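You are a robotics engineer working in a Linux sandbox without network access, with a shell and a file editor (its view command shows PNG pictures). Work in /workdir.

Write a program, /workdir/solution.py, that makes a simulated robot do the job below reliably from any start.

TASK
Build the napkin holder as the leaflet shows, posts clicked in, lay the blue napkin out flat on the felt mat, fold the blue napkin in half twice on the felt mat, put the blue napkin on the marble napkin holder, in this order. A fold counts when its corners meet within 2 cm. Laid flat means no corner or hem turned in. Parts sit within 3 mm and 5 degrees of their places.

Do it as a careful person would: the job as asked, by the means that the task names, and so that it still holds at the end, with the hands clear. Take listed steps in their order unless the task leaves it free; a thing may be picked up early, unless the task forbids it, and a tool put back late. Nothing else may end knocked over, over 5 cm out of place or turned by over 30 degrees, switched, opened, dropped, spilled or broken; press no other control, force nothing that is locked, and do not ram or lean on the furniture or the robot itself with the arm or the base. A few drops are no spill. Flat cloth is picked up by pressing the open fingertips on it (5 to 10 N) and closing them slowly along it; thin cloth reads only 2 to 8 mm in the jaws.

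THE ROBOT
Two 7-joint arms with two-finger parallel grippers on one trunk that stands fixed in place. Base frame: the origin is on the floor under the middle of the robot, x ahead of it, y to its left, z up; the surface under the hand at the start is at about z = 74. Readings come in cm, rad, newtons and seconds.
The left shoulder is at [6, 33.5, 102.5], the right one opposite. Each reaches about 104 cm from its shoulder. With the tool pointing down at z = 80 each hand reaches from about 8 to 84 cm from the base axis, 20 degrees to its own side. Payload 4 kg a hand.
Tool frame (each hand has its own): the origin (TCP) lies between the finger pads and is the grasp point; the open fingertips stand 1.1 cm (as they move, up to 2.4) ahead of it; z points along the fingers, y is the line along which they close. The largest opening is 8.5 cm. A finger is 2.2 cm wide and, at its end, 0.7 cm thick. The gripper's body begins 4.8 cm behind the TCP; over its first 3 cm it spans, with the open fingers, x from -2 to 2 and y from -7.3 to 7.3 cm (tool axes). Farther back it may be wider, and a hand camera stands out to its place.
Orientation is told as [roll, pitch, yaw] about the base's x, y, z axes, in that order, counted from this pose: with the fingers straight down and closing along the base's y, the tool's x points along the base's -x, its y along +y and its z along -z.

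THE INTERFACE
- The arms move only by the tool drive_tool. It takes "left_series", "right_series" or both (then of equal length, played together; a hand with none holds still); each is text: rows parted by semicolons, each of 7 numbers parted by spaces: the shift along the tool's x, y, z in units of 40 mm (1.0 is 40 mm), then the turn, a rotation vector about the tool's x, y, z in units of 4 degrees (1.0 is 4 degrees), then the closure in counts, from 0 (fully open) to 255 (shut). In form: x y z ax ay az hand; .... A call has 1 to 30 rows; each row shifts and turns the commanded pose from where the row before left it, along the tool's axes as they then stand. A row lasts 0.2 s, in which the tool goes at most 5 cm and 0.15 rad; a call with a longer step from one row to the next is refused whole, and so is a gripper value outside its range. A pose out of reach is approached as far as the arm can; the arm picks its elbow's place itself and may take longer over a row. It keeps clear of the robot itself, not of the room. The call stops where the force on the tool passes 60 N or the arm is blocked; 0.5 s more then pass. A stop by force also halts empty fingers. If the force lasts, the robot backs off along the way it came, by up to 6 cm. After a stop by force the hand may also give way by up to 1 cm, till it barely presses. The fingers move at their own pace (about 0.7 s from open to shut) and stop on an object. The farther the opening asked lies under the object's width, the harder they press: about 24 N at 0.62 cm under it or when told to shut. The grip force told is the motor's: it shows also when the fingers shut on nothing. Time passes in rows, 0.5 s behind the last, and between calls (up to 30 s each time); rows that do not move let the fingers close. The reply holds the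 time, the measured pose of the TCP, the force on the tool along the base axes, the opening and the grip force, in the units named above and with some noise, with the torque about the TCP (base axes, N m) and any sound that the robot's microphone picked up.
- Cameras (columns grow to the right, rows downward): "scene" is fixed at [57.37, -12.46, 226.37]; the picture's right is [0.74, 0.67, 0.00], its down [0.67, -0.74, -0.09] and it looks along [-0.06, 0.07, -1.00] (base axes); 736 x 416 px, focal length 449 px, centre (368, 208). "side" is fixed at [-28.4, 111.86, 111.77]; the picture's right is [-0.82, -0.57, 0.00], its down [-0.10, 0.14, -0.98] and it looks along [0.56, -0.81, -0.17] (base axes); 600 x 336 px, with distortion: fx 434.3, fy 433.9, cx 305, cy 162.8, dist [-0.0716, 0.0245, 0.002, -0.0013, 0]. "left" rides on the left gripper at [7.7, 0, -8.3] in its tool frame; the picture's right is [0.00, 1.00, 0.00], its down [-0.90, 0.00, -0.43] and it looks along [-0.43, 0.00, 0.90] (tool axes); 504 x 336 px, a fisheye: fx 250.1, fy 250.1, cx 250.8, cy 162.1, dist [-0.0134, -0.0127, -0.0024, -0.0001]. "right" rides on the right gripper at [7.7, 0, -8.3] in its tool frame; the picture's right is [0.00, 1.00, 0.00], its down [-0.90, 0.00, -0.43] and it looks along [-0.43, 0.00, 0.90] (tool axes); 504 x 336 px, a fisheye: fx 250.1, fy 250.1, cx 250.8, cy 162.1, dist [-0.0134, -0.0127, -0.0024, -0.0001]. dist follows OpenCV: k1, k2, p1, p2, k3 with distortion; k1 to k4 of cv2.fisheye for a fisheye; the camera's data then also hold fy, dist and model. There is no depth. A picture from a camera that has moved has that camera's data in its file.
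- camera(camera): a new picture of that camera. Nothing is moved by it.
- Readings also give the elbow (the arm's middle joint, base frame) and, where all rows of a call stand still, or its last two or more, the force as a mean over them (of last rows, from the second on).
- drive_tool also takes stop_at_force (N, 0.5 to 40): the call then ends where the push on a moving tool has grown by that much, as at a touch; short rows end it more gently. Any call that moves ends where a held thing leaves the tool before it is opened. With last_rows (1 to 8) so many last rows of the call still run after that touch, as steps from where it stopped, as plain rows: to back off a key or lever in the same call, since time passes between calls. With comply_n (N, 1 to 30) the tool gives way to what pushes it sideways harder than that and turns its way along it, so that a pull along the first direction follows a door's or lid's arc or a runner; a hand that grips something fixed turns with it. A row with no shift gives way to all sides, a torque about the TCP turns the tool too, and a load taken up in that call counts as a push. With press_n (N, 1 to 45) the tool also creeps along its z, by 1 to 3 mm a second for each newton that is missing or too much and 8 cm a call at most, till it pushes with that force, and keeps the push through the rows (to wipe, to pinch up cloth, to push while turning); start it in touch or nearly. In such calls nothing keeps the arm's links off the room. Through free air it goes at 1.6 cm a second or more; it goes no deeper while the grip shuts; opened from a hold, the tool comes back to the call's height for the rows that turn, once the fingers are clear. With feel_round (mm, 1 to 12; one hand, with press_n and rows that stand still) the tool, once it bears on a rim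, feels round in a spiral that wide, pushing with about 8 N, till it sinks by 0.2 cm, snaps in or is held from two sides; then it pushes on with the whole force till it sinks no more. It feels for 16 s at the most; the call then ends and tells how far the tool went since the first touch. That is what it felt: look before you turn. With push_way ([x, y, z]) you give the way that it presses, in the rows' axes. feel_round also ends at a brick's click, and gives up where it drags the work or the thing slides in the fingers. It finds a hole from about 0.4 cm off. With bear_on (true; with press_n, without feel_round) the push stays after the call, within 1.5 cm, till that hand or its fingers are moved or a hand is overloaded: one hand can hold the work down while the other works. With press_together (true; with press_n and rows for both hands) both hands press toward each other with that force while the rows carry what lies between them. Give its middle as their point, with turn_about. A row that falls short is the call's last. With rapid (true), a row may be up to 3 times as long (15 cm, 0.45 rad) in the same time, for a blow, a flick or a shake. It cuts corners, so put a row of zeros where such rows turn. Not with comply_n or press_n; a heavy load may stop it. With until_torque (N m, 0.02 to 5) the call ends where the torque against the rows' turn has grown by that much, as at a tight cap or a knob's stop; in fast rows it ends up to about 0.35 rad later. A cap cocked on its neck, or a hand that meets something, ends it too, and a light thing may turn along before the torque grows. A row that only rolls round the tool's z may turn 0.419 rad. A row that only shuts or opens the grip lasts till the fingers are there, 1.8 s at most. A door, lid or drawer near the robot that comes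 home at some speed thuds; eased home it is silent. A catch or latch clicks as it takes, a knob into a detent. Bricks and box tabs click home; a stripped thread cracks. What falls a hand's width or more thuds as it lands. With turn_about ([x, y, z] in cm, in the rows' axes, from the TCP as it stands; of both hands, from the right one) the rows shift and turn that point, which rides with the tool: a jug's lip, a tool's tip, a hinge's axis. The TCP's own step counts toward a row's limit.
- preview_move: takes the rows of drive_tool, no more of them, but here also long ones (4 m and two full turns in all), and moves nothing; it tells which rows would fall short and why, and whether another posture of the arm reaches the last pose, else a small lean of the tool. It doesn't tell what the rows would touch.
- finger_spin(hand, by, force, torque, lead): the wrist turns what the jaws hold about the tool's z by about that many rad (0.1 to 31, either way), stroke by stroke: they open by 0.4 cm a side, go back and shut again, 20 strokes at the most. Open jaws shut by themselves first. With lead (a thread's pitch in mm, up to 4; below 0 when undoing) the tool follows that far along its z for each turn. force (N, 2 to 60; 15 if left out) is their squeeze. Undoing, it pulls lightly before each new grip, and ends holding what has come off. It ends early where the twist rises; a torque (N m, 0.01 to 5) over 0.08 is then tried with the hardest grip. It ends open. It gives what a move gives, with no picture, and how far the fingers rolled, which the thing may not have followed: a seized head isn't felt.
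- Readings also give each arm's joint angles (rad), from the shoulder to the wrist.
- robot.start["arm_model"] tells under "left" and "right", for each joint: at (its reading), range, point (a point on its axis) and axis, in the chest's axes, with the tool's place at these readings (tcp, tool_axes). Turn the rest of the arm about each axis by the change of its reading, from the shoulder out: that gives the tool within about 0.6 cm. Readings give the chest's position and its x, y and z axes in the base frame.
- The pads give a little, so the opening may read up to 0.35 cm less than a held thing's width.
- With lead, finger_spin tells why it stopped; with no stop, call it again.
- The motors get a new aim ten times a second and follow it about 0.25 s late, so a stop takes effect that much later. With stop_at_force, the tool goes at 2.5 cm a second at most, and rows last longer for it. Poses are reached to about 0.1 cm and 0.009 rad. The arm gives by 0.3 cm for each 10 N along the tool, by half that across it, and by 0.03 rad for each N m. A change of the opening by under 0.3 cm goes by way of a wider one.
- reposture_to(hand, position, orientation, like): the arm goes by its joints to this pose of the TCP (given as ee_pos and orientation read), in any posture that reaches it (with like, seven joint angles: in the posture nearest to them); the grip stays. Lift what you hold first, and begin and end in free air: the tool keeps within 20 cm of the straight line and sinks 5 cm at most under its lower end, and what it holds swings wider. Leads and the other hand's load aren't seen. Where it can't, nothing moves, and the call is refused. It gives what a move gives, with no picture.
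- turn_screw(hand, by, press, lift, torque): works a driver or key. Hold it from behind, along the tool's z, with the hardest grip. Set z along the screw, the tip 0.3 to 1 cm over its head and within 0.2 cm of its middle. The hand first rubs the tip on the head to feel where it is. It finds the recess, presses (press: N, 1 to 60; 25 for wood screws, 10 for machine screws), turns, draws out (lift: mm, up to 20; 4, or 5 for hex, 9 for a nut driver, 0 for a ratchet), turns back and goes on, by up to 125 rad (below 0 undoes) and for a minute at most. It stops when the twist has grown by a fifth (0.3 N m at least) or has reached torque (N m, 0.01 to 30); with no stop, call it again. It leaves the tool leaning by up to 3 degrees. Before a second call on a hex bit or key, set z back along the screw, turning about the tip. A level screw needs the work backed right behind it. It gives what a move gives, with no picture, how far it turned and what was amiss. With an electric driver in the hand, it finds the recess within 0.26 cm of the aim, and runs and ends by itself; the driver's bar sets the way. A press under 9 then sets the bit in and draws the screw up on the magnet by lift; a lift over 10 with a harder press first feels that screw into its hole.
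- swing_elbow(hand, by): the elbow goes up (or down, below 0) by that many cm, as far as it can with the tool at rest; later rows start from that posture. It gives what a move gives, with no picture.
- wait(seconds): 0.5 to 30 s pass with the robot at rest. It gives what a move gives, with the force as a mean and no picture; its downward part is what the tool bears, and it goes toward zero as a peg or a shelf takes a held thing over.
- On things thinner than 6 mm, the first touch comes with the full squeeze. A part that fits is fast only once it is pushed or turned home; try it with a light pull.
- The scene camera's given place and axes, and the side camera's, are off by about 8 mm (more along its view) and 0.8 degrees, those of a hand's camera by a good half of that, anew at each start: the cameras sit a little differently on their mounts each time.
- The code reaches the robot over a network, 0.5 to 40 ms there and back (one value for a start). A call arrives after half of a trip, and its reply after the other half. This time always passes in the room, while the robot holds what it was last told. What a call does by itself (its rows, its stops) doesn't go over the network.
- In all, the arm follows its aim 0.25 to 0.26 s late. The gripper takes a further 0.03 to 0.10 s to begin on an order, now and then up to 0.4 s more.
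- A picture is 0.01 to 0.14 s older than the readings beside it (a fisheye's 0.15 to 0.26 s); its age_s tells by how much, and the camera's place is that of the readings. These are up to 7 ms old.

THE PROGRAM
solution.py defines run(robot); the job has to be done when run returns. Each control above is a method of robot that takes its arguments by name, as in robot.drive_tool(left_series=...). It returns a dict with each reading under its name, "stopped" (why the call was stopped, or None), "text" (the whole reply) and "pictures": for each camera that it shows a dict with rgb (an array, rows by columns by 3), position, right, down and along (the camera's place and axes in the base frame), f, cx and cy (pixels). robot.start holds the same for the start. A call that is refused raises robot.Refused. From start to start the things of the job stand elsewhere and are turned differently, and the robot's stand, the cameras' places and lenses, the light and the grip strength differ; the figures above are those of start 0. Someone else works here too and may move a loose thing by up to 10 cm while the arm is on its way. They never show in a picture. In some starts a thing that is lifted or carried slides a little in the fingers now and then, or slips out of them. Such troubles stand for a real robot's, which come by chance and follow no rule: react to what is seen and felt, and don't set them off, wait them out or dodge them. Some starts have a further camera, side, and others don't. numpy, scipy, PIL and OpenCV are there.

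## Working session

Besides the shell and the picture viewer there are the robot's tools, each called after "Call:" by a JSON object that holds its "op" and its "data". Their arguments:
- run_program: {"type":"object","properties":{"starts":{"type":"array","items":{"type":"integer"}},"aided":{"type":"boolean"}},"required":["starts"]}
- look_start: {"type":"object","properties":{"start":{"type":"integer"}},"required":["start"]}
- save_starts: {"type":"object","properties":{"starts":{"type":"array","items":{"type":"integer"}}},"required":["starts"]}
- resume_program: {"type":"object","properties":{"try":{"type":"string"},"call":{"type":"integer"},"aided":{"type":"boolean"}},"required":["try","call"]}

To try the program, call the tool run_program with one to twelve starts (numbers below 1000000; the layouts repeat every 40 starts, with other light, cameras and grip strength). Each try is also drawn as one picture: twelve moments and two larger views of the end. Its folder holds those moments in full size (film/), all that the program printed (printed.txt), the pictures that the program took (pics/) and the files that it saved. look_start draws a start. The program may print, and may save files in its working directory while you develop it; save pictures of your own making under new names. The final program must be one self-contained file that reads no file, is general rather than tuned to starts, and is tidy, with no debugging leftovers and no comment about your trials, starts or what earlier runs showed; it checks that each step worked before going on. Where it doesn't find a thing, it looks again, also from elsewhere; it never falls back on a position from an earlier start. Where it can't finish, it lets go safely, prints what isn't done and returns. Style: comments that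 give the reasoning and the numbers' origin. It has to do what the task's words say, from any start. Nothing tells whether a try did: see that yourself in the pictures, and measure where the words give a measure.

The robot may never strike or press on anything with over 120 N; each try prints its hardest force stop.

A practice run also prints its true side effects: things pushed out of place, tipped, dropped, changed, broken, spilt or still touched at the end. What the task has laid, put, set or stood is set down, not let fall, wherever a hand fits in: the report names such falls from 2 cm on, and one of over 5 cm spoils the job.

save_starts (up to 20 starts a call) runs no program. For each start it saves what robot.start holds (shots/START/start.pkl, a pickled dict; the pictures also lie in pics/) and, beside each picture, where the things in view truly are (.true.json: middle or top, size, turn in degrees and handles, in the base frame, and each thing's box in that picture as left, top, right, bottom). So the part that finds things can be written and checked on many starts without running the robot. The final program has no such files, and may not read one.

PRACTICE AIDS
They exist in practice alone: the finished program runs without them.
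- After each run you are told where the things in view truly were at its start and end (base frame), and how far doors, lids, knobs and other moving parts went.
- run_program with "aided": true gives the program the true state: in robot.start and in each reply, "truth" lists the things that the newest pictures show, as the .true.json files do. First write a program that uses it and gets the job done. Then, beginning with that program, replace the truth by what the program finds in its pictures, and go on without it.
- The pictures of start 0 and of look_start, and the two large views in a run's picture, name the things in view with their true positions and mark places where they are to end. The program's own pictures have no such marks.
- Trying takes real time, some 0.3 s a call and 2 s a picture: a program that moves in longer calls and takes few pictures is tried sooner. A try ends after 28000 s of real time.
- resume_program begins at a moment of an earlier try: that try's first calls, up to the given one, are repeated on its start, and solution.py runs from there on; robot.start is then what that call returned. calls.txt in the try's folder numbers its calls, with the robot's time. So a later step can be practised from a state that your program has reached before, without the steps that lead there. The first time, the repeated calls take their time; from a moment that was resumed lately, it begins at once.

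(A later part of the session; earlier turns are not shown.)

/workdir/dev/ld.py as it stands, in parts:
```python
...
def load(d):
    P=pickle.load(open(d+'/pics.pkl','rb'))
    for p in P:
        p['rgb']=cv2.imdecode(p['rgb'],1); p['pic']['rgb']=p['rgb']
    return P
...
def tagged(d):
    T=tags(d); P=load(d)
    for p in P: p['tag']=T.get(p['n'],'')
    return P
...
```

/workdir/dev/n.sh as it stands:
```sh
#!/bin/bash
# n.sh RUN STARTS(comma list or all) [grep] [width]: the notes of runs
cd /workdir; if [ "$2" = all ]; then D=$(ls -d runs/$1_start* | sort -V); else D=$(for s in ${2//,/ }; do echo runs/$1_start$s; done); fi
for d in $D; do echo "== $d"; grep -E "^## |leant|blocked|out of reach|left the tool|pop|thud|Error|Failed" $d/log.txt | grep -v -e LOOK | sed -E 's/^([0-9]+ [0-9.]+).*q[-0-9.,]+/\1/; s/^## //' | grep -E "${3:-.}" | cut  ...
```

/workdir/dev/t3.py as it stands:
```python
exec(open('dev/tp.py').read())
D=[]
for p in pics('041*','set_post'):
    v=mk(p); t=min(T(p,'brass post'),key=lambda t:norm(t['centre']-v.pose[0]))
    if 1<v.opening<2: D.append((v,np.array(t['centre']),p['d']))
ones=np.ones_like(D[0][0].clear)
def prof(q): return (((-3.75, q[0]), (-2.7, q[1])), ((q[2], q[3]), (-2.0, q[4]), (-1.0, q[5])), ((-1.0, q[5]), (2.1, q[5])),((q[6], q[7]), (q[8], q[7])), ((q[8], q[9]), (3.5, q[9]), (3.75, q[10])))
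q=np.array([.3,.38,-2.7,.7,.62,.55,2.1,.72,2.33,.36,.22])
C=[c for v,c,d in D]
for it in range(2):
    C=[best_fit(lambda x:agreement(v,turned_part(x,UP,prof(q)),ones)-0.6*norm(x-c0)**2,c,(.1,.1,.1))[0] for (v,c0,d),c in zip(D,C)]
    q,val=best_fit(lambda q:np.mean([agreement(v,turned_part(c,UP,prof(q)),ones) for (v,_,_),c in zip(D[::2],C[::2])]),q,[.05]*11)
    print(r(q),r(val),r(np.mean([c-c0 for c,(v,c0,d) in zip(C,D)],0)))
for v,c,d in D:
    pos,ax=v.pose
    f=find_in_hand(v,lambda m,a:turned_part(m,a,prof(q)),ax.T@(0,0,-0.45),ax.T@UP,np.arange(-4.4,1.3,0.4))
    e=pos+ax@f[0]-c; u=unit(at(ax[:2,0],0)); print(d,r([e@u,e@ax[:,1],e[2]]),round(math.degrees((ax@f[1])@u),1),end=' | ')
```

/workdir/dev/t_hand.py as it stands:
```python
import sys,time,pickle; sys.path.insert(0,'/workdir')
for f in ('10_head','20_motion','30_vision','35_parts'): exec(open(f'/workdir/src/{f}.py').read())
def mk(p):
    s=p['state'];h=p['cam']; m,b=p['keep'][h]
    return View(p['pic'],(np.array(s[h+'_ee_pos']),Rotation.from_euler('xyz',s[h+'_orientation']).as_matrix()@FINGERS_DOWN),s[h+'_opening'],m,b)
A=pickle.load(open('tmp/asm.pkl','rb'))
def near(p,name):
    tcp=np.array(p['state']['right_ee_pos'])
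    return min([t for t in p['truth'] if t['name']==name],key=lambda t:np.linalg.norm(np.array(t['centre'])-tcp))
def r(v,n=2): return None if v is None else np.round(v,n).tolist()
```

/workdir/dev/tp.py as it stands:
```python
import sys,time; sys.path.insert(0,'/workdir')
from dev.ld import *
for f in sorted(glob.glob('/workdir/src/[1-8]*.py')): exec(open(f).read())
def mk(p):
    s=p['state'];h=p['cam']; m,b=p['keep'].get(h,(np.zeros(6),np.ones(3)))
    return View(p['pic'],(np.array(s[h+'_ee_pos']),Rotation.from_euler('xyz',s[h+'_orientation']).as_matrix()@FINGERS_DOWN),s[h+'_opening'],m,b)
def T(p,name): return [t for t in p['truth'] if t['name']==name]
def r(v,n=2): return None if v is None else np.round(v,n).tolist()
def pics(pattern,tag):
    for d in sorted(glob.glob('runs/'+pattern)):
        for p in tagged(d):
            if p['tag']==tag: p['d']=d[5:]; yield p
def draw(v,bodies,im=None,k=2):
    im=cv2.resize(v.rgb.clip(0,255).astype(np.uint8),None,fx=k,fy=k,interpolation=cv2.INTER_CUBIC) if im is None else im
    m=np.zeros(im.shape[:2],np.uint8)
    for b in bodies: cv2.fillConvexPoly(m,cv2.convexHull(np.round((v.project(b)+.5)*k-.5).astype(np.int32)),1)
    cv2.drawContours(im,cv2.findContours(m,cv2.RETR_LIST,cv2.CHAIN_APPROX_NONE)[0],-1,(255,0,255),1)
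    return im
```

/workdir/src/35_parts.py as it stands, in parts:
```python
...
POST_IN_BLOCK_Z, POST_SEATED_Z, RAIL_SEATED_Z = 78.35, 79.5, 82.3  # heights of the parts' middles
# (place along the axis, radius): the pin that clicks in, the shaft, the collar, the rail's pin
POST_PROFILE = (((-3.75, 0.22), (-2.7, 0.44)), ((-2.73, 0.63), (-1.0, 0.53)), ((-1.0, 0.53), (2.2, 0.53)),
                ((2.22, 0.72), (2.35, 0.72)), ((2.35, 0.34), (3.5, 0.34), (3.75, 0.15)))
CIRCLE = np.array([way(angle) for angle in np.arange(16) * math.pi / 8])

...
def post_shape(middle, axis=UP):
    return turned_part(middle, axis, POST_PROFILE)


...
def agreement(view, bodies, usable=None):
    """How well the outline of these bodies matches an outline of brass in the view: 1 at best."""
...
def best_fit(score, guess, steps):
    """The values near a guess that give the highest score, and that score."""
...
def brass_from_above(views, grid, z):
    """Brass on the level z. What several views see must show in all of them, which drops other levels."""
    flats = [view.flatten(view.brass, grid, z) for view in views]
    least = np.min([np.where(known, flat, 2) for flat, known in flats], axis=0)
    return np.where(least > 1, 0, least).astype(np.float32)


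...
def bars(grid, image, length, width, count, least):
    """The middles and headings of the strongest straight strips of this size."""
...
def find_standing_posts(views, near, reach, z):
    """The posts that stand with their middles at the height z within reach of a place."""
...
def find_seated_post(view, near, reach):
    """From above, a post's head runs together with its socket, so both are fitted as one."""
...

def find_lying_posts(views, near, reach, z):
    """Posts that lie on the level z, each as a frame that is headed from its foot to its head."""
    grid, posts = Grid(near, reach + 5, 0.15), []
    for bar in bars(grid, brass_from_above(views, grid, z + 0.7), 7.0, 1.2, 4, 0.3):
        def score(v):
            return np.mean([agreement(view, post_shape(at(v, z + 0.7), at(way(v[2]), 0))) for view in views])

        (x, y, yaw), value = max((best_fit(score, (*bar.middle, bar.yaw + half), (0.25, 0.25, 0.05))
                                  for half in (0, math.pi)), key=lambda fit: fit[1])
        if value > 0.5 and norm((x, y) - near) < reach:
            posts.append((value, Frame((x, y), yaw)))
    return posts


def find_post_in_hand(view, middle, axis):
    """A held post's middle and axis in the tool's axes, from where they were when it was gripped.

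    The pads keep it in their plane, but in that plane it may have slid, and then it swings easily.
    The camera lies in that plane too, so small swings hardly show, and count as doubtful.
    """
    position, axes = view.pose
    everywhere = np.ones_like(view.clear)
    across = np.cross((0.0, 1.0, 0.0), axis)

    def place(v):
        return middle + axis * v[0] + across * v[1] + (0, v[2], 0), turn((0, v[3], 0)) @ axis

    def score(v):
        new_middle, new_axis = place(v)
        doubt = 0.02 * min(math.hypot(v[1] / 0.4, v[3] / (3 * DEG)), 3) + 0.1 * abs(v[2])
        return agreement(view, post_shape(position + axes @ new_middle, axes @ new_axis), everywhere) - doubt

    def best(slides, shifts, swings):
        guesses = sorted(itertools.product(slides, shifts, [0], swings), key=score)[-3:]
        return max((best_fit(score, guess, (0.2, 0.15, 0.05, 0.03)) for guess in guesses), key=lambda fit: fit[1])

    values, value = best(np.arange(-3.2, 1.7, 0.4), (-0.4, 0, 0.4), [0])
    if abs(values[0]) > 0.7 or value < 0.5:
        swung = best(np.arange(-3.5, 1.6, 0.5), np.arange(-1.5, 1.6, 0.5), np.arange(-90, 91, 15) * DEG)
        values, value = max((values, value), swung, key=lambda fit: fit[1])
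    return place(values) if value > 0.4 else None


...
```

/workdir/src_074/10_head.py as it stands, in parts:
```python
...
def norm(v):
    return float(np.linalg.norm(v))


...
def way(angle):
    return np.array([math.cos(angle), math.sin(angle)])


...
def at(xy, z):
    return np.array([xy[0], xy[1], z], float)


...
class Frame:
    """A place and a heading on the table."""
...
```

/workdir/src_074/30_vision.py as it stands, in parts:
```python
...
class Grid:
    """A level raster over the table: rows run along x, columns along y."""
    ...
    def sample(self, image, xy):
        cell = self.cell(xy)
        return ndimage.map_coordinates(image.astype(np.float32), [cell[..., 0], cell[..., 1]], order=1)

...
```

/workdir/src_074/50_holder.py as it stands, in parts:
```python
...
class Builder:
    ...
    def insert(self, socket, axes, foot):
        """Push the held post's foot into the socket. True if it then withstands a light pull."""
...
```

```bash
cd /workdir && dev/n.sh 074 4,6 "INSERT|depth|felt|pushed|left the|thud|ON |LYING|Failed|HELD" 150 | head -70; grep -n -B8 -A3 "left the tool" runs/074_start9/log.txt | cut -c1-230 | head -50
```

```text
== runs/074_start4
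HELD [48.52, -50.5, 80.28] [0.0, -0.01, 1.0] T[48.7, -50.4, 80.4]
depth 0.13 False
felt 1.25 True
INSERT True T[41.8, -56.7, 79.5]
HELD [48.45, -40.21, 82.11] [0.01, 0.02, 1.0] T[48.4, -40.2, 82.1]
depth 1.11 True
INSERT True T[41.8, -33.3, 79.5]
HELD [58.31, -40.12, 82.24] [0.0, 0.0, 1.0] T[58.3, -40.1, 82.3]
depth 1.16 True
INSERT True T[65.2, -33.3, 79.5]
HELD [58.45, -50.03, 82.01] [0.01, 0.02, 1.0] T[58.4, -50.0, 82.0]
depth -0.75 False
felt 1.66 False
pushed 1.66 False
INSERT False T[65.1, -57.2, 78.2]
HELD [58.53, -50.04, 81.92] [0.02, 0.01, 1.0] T[58.4, -50.0, 83.1]
depth 1.95 False
pushed 2.98 False
INSERT False T[65.2, -57.1, 79.3]
HELD [58.7, -50.06, 84.62] [0.02, 0.02, 1.0] T[58.6, -50.0, 85.6]
depth 1.78 False
pushed 2.86 False
INSERT False T[65.2, -56.9, 79.3]
LYING [(0.89, [53.5, -45.4], 306, 75.5), (0.8, [48.3, -24.3], 1, 74.5), (0.84, [59.2, -23.9], 183, 74.5)] T[[41.8, -56.7, 79.5], [41.8, -33.3, 79.5], 
HELD [57.61, -54.2, 82.27] [-0.0, 0.01, 1.0] T[57.6, -54.1, 82.4]
depth 0.14 False
felt 0.71 False
pushed 1.31 False
INSERT False T[65.4, -56.5, 81.1]
HELD [57.39, -54.19, 85.72] [-0.0, 0.03, 1.0] T[57.4, -54.0, 85.8]
depth 0.14 False
felt 0.77 False
pushed 1.72 False
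INSERT False T[65.0, -56.7, 80.7]
HELD [57.44, -54.03, 86.18] [-0.0, 0.02, 1.0] T[57.4, -53.8, 86.3]
depth 0.19 False
felt 0.78 False
pushed 1.46 False
INSERT False T[64.8, -56.2, 80.9]
LYING [(0.81, [48.4, -24.3], 0, 74.5), (0.83, [58.7, -23.9], 183, 74.5)] T[[41.8, -56.7, 79.5], [41.8, -33.3, 79.5], [65.2, -33.3, 79.5], [53.3, -44.7
LYING [(0.81, [48.4, -24.3], 0, 74.5), (0.84, [58.6, -23.9], 183, 74.5)] T[[41.8, -56.7, 79.5], [41.8, -33.3, 79.5], [65.2, -33.3, 79.5], [53.3, -44.7
LYING [(0.8, [48.4, -24.3], 1, 74.5), (0.83, [58.7, -23.9], 183, 74.5)] T[[41.8, -56.7, 79.5], [41.8, -33.3, 79.5], [65.2, -33.3, 79.5], [53.3, -44.7,
LYING [(0.81, [48.3, -24.3], 0, 74.5), (0.84, [58.8, -23.9], 183, 74.5)] T[[41.8, -56.7, 79.5], [41.8, -33.3, 79.5], [65.2, -33.3, 79.5], [53.3, -44.7
== runs/074_start6
HELD [38.23, -50.3, 82.29] [0.01, -0.01, 1.0] T[38.3, -50.1, 82.2]
depth -0.07 False
felt 1.05 True
INSERT True T[31.8, -56.7, 79.5]
HELD [38.36, -40.21, 82.18] [0.0, -0.0, 1.0] T[38.4, -40.2, 82.2]
depth 1.11 True
INSERT True T[31.8, -33.3, 79.5]
HELD [48.08, -40.14, 81.93] [0.0, 0.01, 1.0] T[48.3, -40.2, 81.9]
depth 0.30 False
felt 1.07 True
INSERT True T[55.2, -33.3, 79.5]
HELD [48.31, -50.1, 82.28] [0.01, 0.01, 1.0] T[48.3, -50.1, 82.2]
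depth 1.07 True
INSERT True T[55.2, -56.7, 79.6]
HELD [43.41, -53.5, 84.58] [1.0, -0.0, 0.03] T[43.5, -53.4, 84.8]
ON -0.34 T[43.5, -56.7, 82.3]
HELD [43.36, -53.31, 84.96] [1.0, 0.0, 0.03] T[43.4, -53.2, 85.1]
ON -0.23 T[43.5, -56.7, 82.3]
HELD [43.52, -53.47, 84.76] [1.0, 0.0, 0.03] T[43.6, -53.4, 85.0]
ON -0.34 T[43.4, -56.7, 82.3]
HELD [43.52, -53.37, 84.57] [1.0, 0.0, 0.03] T[43.6, -53.3, 84.9]
ON -0.39 T[43.5, -56.7, 82.3]
HELD [43.51, -53.25, 84.98] [1.0, 0.0, 0.03] T[43.5, -53.2, 85.3]
ON -0.35 T[43.6, -56.7, 82.3]
HELD [43.66, -53.3, 84.94] [1.0, 0.0, 0.04] T[43.7, -53.2, 85.3]
55-40 58.6 (72) drive {'stop_at_force': 12} | R [67.79, -37.82, 81.72] [0.1, -15.2, -55.1] F[0.3, 0.4, -0.6] o1.36/32 e-37,129 q-0.3,0.6,0.9,1.8 
56-41 59.9 (74) drive  | R [60.2, -44.9, 81.57] [0.2, -15.2, -55.1] F[-1.2, 0.3, 0.5] o1.36/32 e-42,133 q-0.3,0.6,0.7,1.8 
57-42 64.8 (80) drive  | R [43.61, -55.18, 82.57] [0.1, -15.2, 124.9] F[1.1, -0.4, -0.5] o1.36/32 e-45,133 q0.3,-0.3,1.1,-0.1 
58-43 65.8 (81) wait {'seconds': 0.5} | L [38.24, 43.8, 105.74] [0.2, 0.1, 179.8] F[1.0, 0.2, -0.8] o8.52/0 e34,144 q0.3,-0.0,1.3,0.4 | R [43.6, -55.21, 82.63] [0.0, -15.1, 125.1] F[0.1, 0.6, 0.0] o1.36/32 e-45,133 q0.3,-0.3,1.1,-
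59-## LOOK set_post 44
60-44 pic#10 right ([[45.7, 23.0, 74.2], [51.2, 11.6, 74.1], [48.1, 22.0, 78.6], [52.6, 36.0, 74.1]], 0.18)
61-## HELD [43.53, -55.06, 82.08] [-0.01, 0.01, 1.0] T[43.5, -55.0, 82.1]
62-## SOCKET [36.73, -61.81] [36.78, -61.75]
63:45 69.2 (87) drive  | R [43.68, -54.91, 82.14] [1.6, -13.2, -133.9] F[0.6, 0.8, 0.6] o0.00/23 e-42,137 q0.0,0.3,0.8,1.0 stopped in row 14 (right hand): the held thing left the tool
64-## INSERT False T[39.9, -56.4, 76.3]
65-46 70.5 (88) drive  | R [43.66, -54.97, 82.19] [1.6, -13.2, -134.4] F[0.7, 0.3, 0.0] o3.01/0 e-42,137 q0.0,0.3,0.8,1.0 
66-47 71.6 (88) drive  | R [43.43, -54.99, 90.1] [1.7, -13.1, -134.5] F[-0.6, 0.3, 0.5] o3.01/0 e-41,139 q0.0,0.3,1.0,1.0 
--
97-## CLOSE [(0.91, [48.59, -50.33], 90)] T[48.5, -50.2, 76.3] T[-180.0, 93.0, 93.0, 93.0]
98-72 104.8 (123) drive  | R [48.79, -47.65, 80.09] [-0.1, 45.3, 89.8] F[0.0, -0.5, -0.2] o3.02/0 e-7,122 q1.0,-0.1,0.5,-1.6 
99-73 105.5 (124) drive  | R [48.63, -47.63, 80.08] [-0.1, 45.2, 89.8] F[0.1, -0.1, 0.1] o3.02/0 e-7,122 q1.0,-0.1,0.5,-1.6 
100-74 107.3 (126) drive {'stop_at_force': 3} | R [48.54, -47.74, 78.04] [0.0, 45.2, 89.8] F[0.8, -0.3, 0.7] o3.02/0 e-7,120 q1.0,-0.1,0.5,-1.6 stopped in row 6 (right hand): FORCE
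101-75 108.0 (126) drive  | R [48.54, -47.72, 78.13] [-0.1, 45.2, 89.8] F[-0.7, 0.6, 0.4] o3.02/0 e-7,120 q1.0,-0.1,0.5,-1.6 
102-76 109.3 (127) drive  | R [48.54, -47.72, 78.13] [-0.1, 45.2, 89.8] F[-0.4, -0.4, 0.6] o1.30/31 e-7,120 q1.0,-0.1,0.5,-1.6 
103-77 110.3 (128) drive  | R [48.48, -47.64, 81.92] [-0.1, 45.1, 89.8] F[-0.1, 0.6, -1.5] o1.30/32 e-7,123 q1.0,-0.1,0.6,-1.6 
104-78 111.4 (129) drive  | R [48.4, -50.18, 85.84] [0.2, 44.7, 90.0] F[-0.5, 0.2, -0.4] o1.30/32 e-9,126 q1.1,-0.1,0.6,-1.5 
105:79 114.8 (132) drive  | R [48.37, -50.07, 85.97] [42.9, -14.4, -164.9] F[-0.1, 0.0, -0.2] o0.02/25 e-19,133 q0.6,0.6,0.7,-0.2 stopped in row 15 (right hand): the held thing left the tool
106-80 117.2 (134) drive  | R [44.37, -57.2, 84.77] [-0.3, -45.1, -89.8] F[-0.1, 0.3, 0.0] o0.02/24 e-27,135 q0.4,1.0,0.6,0.7 heard: thud
107-81 118.2 (135) wait {'seconds': 0.5} | L [38.24, 43.8, 105.74] [0.2, 0.1, 179.8] F[-0.7, 0.4, 0.8] o8.52/0 e34,144 q0.3,-0.0,1.3,0.4 | R [44.4, -57.19, 84.79] [-0.1, -45.1, -90.1] F[-0.4, 0.5, -0.2] o0.02/25 e-28,135 q0.4,1.0,
108-## LOOK set_post 82
```

```bash
cd /workdir && python - <<'E'
import json,glob
for s in (0,3,8,12):
    f=sorted(glob.glob(f'shots/{s}/pics/*scene*.true.json'))
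    T=json.load(open(f[0]))
    T=T if isinstance(T,list) else T.get('things',T)
    print(s)
    for t in T:
        if s==0 or 'post' in t['name'] or 'block' in t['name'] or 'holder' in t['name']: print('  ',t['name'],{k:v for k,v in t.items() if k in('centre','top','size','yaw')})
E
grep -E "OVER" runs/074_start10/log.txt | tail -1; cat tmp/t3.py | head -40
```

```text
0
   brass rail {'centre': [53.5, -14.9, 75.0], 'size': [25.2, 1.7, 1.0], 'yaw': -4.0}
   brass rail {'centre': [48.0, -5.3, 75.0], 'size': [25.2, 1.7, 1.0], 'yaw': 11.0}
   brass post {'centre': [70.0, -22.7, 78.3], 'size': [1.4, 1.4, 7.5], 'yaw': 89.0}
   brass post {'centre': [69.9, -28.2, 78.3], 'size': [1.4, 1.4, 7.5], 'yaw': 89.0}
   brass post {'centre': [69.8, -33.7, 78.3], 'size': [1.4, 1.4, 7.5], 'yaw': 89.0}
   brass post {'centre': [69.7, -39.2, 78.3], 'size': [1.4, 1.4, 7.5], 'yaw': 89.0}
   blue napkin {'centre': [52.0, 38.9, 76.4]}
   felt mat {'top': [52.8, 2.0, 74.5], 'size': [42.6, 41.6], 'yaw': -90.0}
   marble napkin holder {'top': [48.5, -35.0, 75.5], 'size': [22.4, 22.4], 'yaw': -90.0}
   napkin holder {'centre': [48.5, -35.0, 75.4], 'size': [26.0, 26.0, 2.8], 'yaw': -90.0}
   post block {'centre': [69.9, -30.9, 74.8], 'size': [4.0, 21.0, 1.7], 'yaw': -1.0}
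   napkin holder leaflet {'centre': [84.1, -31.0, 87.3], 'size': [42.0, 19.3, 26.5], 'yaw': -90.0}
3
   brass post {'centre': [65.0, -24.4, 78.3], 'size': [1.4, 1.4, 7.5], 'yaw': 93.0}
   brass post {'centre': [65.2, -29.9, 78.3], 'size': [1.4, 1.4, 7.5], 'yaw': 93.0}
   brass post {'centre': [65.4, -35.4, 78.3], 'size': [1.4, 1.4, 7.5], 'yaw': 93.0}
   brass post {'centre': [65.7, -40.9, 78.3], 'size': [1.4, 1.4, 7.5], 'yaw': 93.0}
   marble napkin holder {'top': [43.5, -35.0, 75.5], 'size': [22.4, 22.4], 'yaw': -90.0}
   napkin holder {'centre': [43.5, -35.0, 75.4], 'size': [26.0, 26.0, 2.8], 'yaw': -90.0}
   post block {'centre': [65.3, -32.6, 74.8], 'size': [4.0, 21.0, 1.7], 'yaw': 3.0}
   napkin holder leaflet {'centre': [79.1, -31.0, 87.3], 'size': [42.0, 19.3, 26.5], 'yaw': -90.0}
8
   brass post {'centre': [67.8, -34.0, 78.3], 'size': [1.4, 1.4, 7.5], 'yaw': 86.0}
   brass post {'centre': [67.4, -39.5, 78.3], 'size': [1.4, 1.4, 7.5], 'yaw': 86.0}
   brass post {'centre': [67.1, -45.0, 78.3], 'size': [1.4, 1.4, 7.5], 'yaw': 86.0}
   brass post {'centre': [66.8, -50.5, 78.3], 'size': [1.4, 1.4, 7.5], 'yaw': 86.0}
   marble napkin holder {'top': [48.5, -40.0, 75.5], 'size': [22.4, 22.4], 'yaw': -90.0}
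   napkin holder {'centre': [48.5, -40.0, 75.4], 'size': [26.0, 26.0, 2.8], 'yaw': -90.0}
   post block {'centre': [67.3, -42.2, 74.8], 'size': [4.0, 21.0, 1.7], 'yaw': -4.0}
   napkin holder leaflet {'centre': [83.3, -35.9, 87.3], 'size': [42.0, 19.3, 26.5], 'yaw': -92.0}
12
   brass post {'centre': [76.7, -32.1, 78.3], 'size': [1.4, 1.4, 7.5], 'yaw': 95.0}
   brass post {'centre': [77.2, -37.6, 78.3], 'size': [1.4, 1.4, 7.5], 'yaw': 95.0}
   brass post {'centre': [77.7, -43.1, 78.3], 'size': [1.4, 1.4, 7.5], 'yaw': 95.0}
   brass post {'centre': [78.1, -48.5, 78.3], 'size': [1.4, 1.4, 7.5], 'yaw': 95.0}
   marble napkin holder {'top': [58.5, -45.0, 75.5], 'size': [22.4, 22.4], 'yaw': -90.0}
   napkin holder {'centre': [58.5, -45.0, 75.4], 'size': [26.0, 26.0, 2.8], 'yaw': -90.0}
## OVER [([48.03, -25.34, 75.23], [1.0, 0.02, -0.0]), ([48.74, -51.86, 82.15], [1.0, 0.01, 0.0])] T[[48.5, -51.7, 82.3], [48.1, -25.1, 74.8]]
exec(open('dev/t_hand.py').read())
S=[]
for p in A:
    if p['tag']!='set_post' or p['state']['right_opening']<0.9: continue
    T=near(p,'brass post')
    if T['tilt']>1: continue
    v=mk(p); pos,ax=v.pose; c=np.array(T['centre'])
    if norm(c-pos)>5: continue
    far=(ax.T@(c-pos))[2]>2
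    if not far and len([s for s in S if not s[2]])>=14: continue
    ev=np.ones_like(v.clear)
    y,_=best_fit(lambda y:agreement(v,post_shape(c+ax[:,1]*y[0]),ev),[0],[0.1])
    S.append((v,c+ax[:,1]*y[0],far,ev))
print(len(S),sum(s[2] for s in S))
def prof(q):
    return (((-3.75,q[0]),(q[1],q[2]),(q[3],q[2])),((q[3],q[4]),(q[5],q[6])),((q[5],q[6]),(q[7],q[8])),((q[7],q[9]),(q[10],q[9])),((q[10],q[11]),(q[12],q[11]),(3.75,q[13])))
q0=[0.22,-3.5,0.36,-2.73,0.63,-2.0,0.53,2.22,0.53,0.72,2.35,0.34,3.5,0.15]
def sc(q,far=None): return np.mean([agreement(v,turned_part(c,UP,prof(q)),ev) for v,c,f,ev in S if far is None or f==far])
print(np.mean([agreement(v,post_shape(c),ev) for v,c,f,ev in S]),sc(q0))
q,val=best_fit(lambda q:sc(q,True)+sc(q,False),q0,[0.04,0.1,0.04,0.1,0.04,0.3,0.04,0.1,0.04,0.04,0.1,0.04,0.1,0.04]); print(r(q),val,sc(q,True),sc(q,False))
for name,P in (('old',POST_PROFILE),('new',prof(q))):
  for far in (True,False):
    o=[]
    for v,c,f,ev in S:
        if f==far:
            d=unit(c-v.origin); ts=np.arange(-1,1.01,0.1); o.append(ts[np.argmax([agreement(v,turned_part(c+d*t,UP,P),ev) for t in ts])])
    print(name,far,r(np.mean(o)),r(np.std(o)))
```

View /workdir/start0/pics/000_right.png

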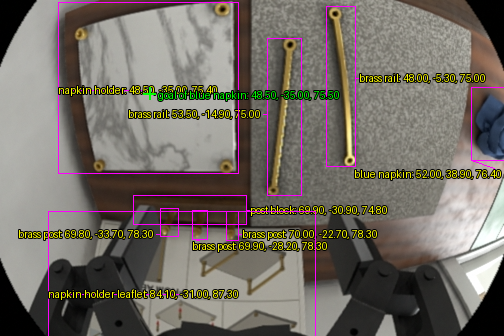

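```bash
cd /workdir && python - <<'E'
import re
s=open('src/35_parts.py').read()
old=s[s.index("POST_PROFILE = ("):s.index("CIRCLE =")]
new='''POST_PROFILE = (((-3.75, 0.22), (-3.32, 0.34), (-2.73, 0.34)), ((-2.73, 0.66), (-1.87, 0.54)),
                ((-1.87, 0.54), (2.25, 0.51)), ((2.25, 0.75), (2.3, 0.75)), ((2.25, 0.34), (3.45, 0.34), (3.75, 0.09)))
'''
s=s.replace(old,new).replace("the pin that clicks in, the shaft, the collar","the pin that clicks in, the foot, the shaft, the collar")
old=s[s.index("def find_lying_posts"):s.index("def find_post_in_hand")]
new='''def find_lying_posts(views, near, reach, z):
    """Posts that lie on the level z, each with its score, as a frame that is headed from its foot to its head."""
    def score(v):
        return np.mean([agreement(view, post_shape(at(v, z + 0.7), at(way(v[2]), 0))) for view in views])

    def runs_on(bar):  # as a stretch of a rail does
        return max(grid.sample(brass, [[bar.place(end * s, left) for left in (-0.6, 0, 0.6)]
                                       for s in np.arange(4.5, 9, 0.5)]).max(1).mean() for end in (-1, 1)) > 0.5

    grid, posts = Grid(near, reach + 10, 0.15), []
    brass = brass_from_above(views, grid, z + 0.7)
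    for bar in [bar for bar in bars(grid, brass, 7.0, 1.2, 12, 0.3) if not runs_on(bar)][:4]:
        (x, y, yaw), value = max((best_fit(score, (*bar.middle, bar.yaw + half), (0.25, 0.25, 0.05))
                                  for half in (0, math.pi)), key=lambda fit: fit[1])
        if value > 0.5 and norm((x, y) - near) < reach:
            posts.append((value, Frame((x, y), yaw)))
    return posts


'''
s=s.replace(old,new)
open('src/35_parts.py','w').write(s)
E
cat > tmp/t4.py <<'E'
exec(open('dev/t_hand.py').read())
import collections
print(collections.Counter(p['tag'] for p in A))
for p in A:
    if p['tag']=='take_standing':
        v=mk(p); T=near(p,'brass post'); c=np.array(T['centre'])
        f=find_standing_posts([v],c[:2],2.0,78.35)
        print('st',r(f[0]-c[:2]) if f else None,end=' ')
print()
for p in A:
    if p['tag']=='seated_posts':
        v=mk(p); T=near(p,'brass post'); c=np.array(T['centre'])
        f=find_seated_post(v,c[:2]+0.3,2.0)
        print('se',r(f-c[:2]) if f is not None else None,end=' ')
E
python tmp/t4.py | cut -c1-1500
```

```text
Counter({'two_views': 278, 'take_rail': 167, 'set_post': 156, 'rails_over_base': 114, 'set_rail': 111, 'take_lying': 36})
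```

```bash
cd /workdir && cat > tmp/t5.py <<'E'
exec(open('dev/t_hand.py').read())
sys.path.insert(0,'dev'); import ld
for d in ('runs/074_start4','runs/074_start8','runs/074_start9'):
    P=[p for p in ld.tagged(d) if p['tag']=='two_views']
    for a,b in zip(P[::2],P[1::2]):
        if a['state']['right_ee_pos'][2]<99: continue
        H=[t for t in a['truth'] if t['name']=='marble napkin holder']
        if not H: continue
        V=[mk(a),mk(b)]; t=time.time()
        out=[(z,r(s),r(p.middle,1)) for z in (75.5,74.0) for s,p in find_lying_posts(V,np.array(H[0]['top'][:2]),24,z)]
        print(d[-2:],a['n'],out,[t['centre'] for t in a['truth'] if t['name']=='brass post' and t['tilt']>30],round(time.time()-t,1))
E
python tmp/t5.py | cut -c1-220 | head -30
```

```text
t4 172 [(75.5, 0.89, [53.5, -45.4]), (74.0, 0.89, [53.3, -45.6])] [[53.5, -45.3, 76.3]] 1.8
t4 245 [] [] 1.7
t4 255 [] [] 1.7
t4 265 [] [] 1.7
t4 275 [] [] 1.7
t8 83 [(75.5, 0.91, [40.4, -38.6]), (74.0, 0.91, [40.0, -38.7])] [[40.5, -38.6, 76.3]] 1.2
t8 106 [(75.5, 0.77, [47.0, -41.1]), (74.0, 0.73, [46.8, -41.3])] [[47.1, -41.0, 76.3]] 1.4
t8 228 [(75.5, 0.88, [53.8, -45.0]), (74.0, 0.87, [54.0, -45.3])] [[54.0, -44.8, 76.3]] 1.9
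t8 264 [(75.5, 0.89, [46.7, -38.2]), (74.0, 0.91, [46.5, -38.3])] [[46.8, -38.1, 76.3]] 1.5
t9 50 [(75.5, 0.86, [39.8, -56.5]), (74.0, 0.78, [39.2, -56.9])] [[39.9, -56.4, 76.3]] 1.6
t9 87 [] [[88.6, -68.7, 0.7]] 1.1
t9 104 [] [[88.6, -68.7, 0.7]] 1.4
t9 114 [(74.0, 0.85, [40.0, -27.6])] [[88.6, -68.7, 0.7]] 1.5
t9 131 [] [[88.6, -68.7, 0.7]] 1.3
```

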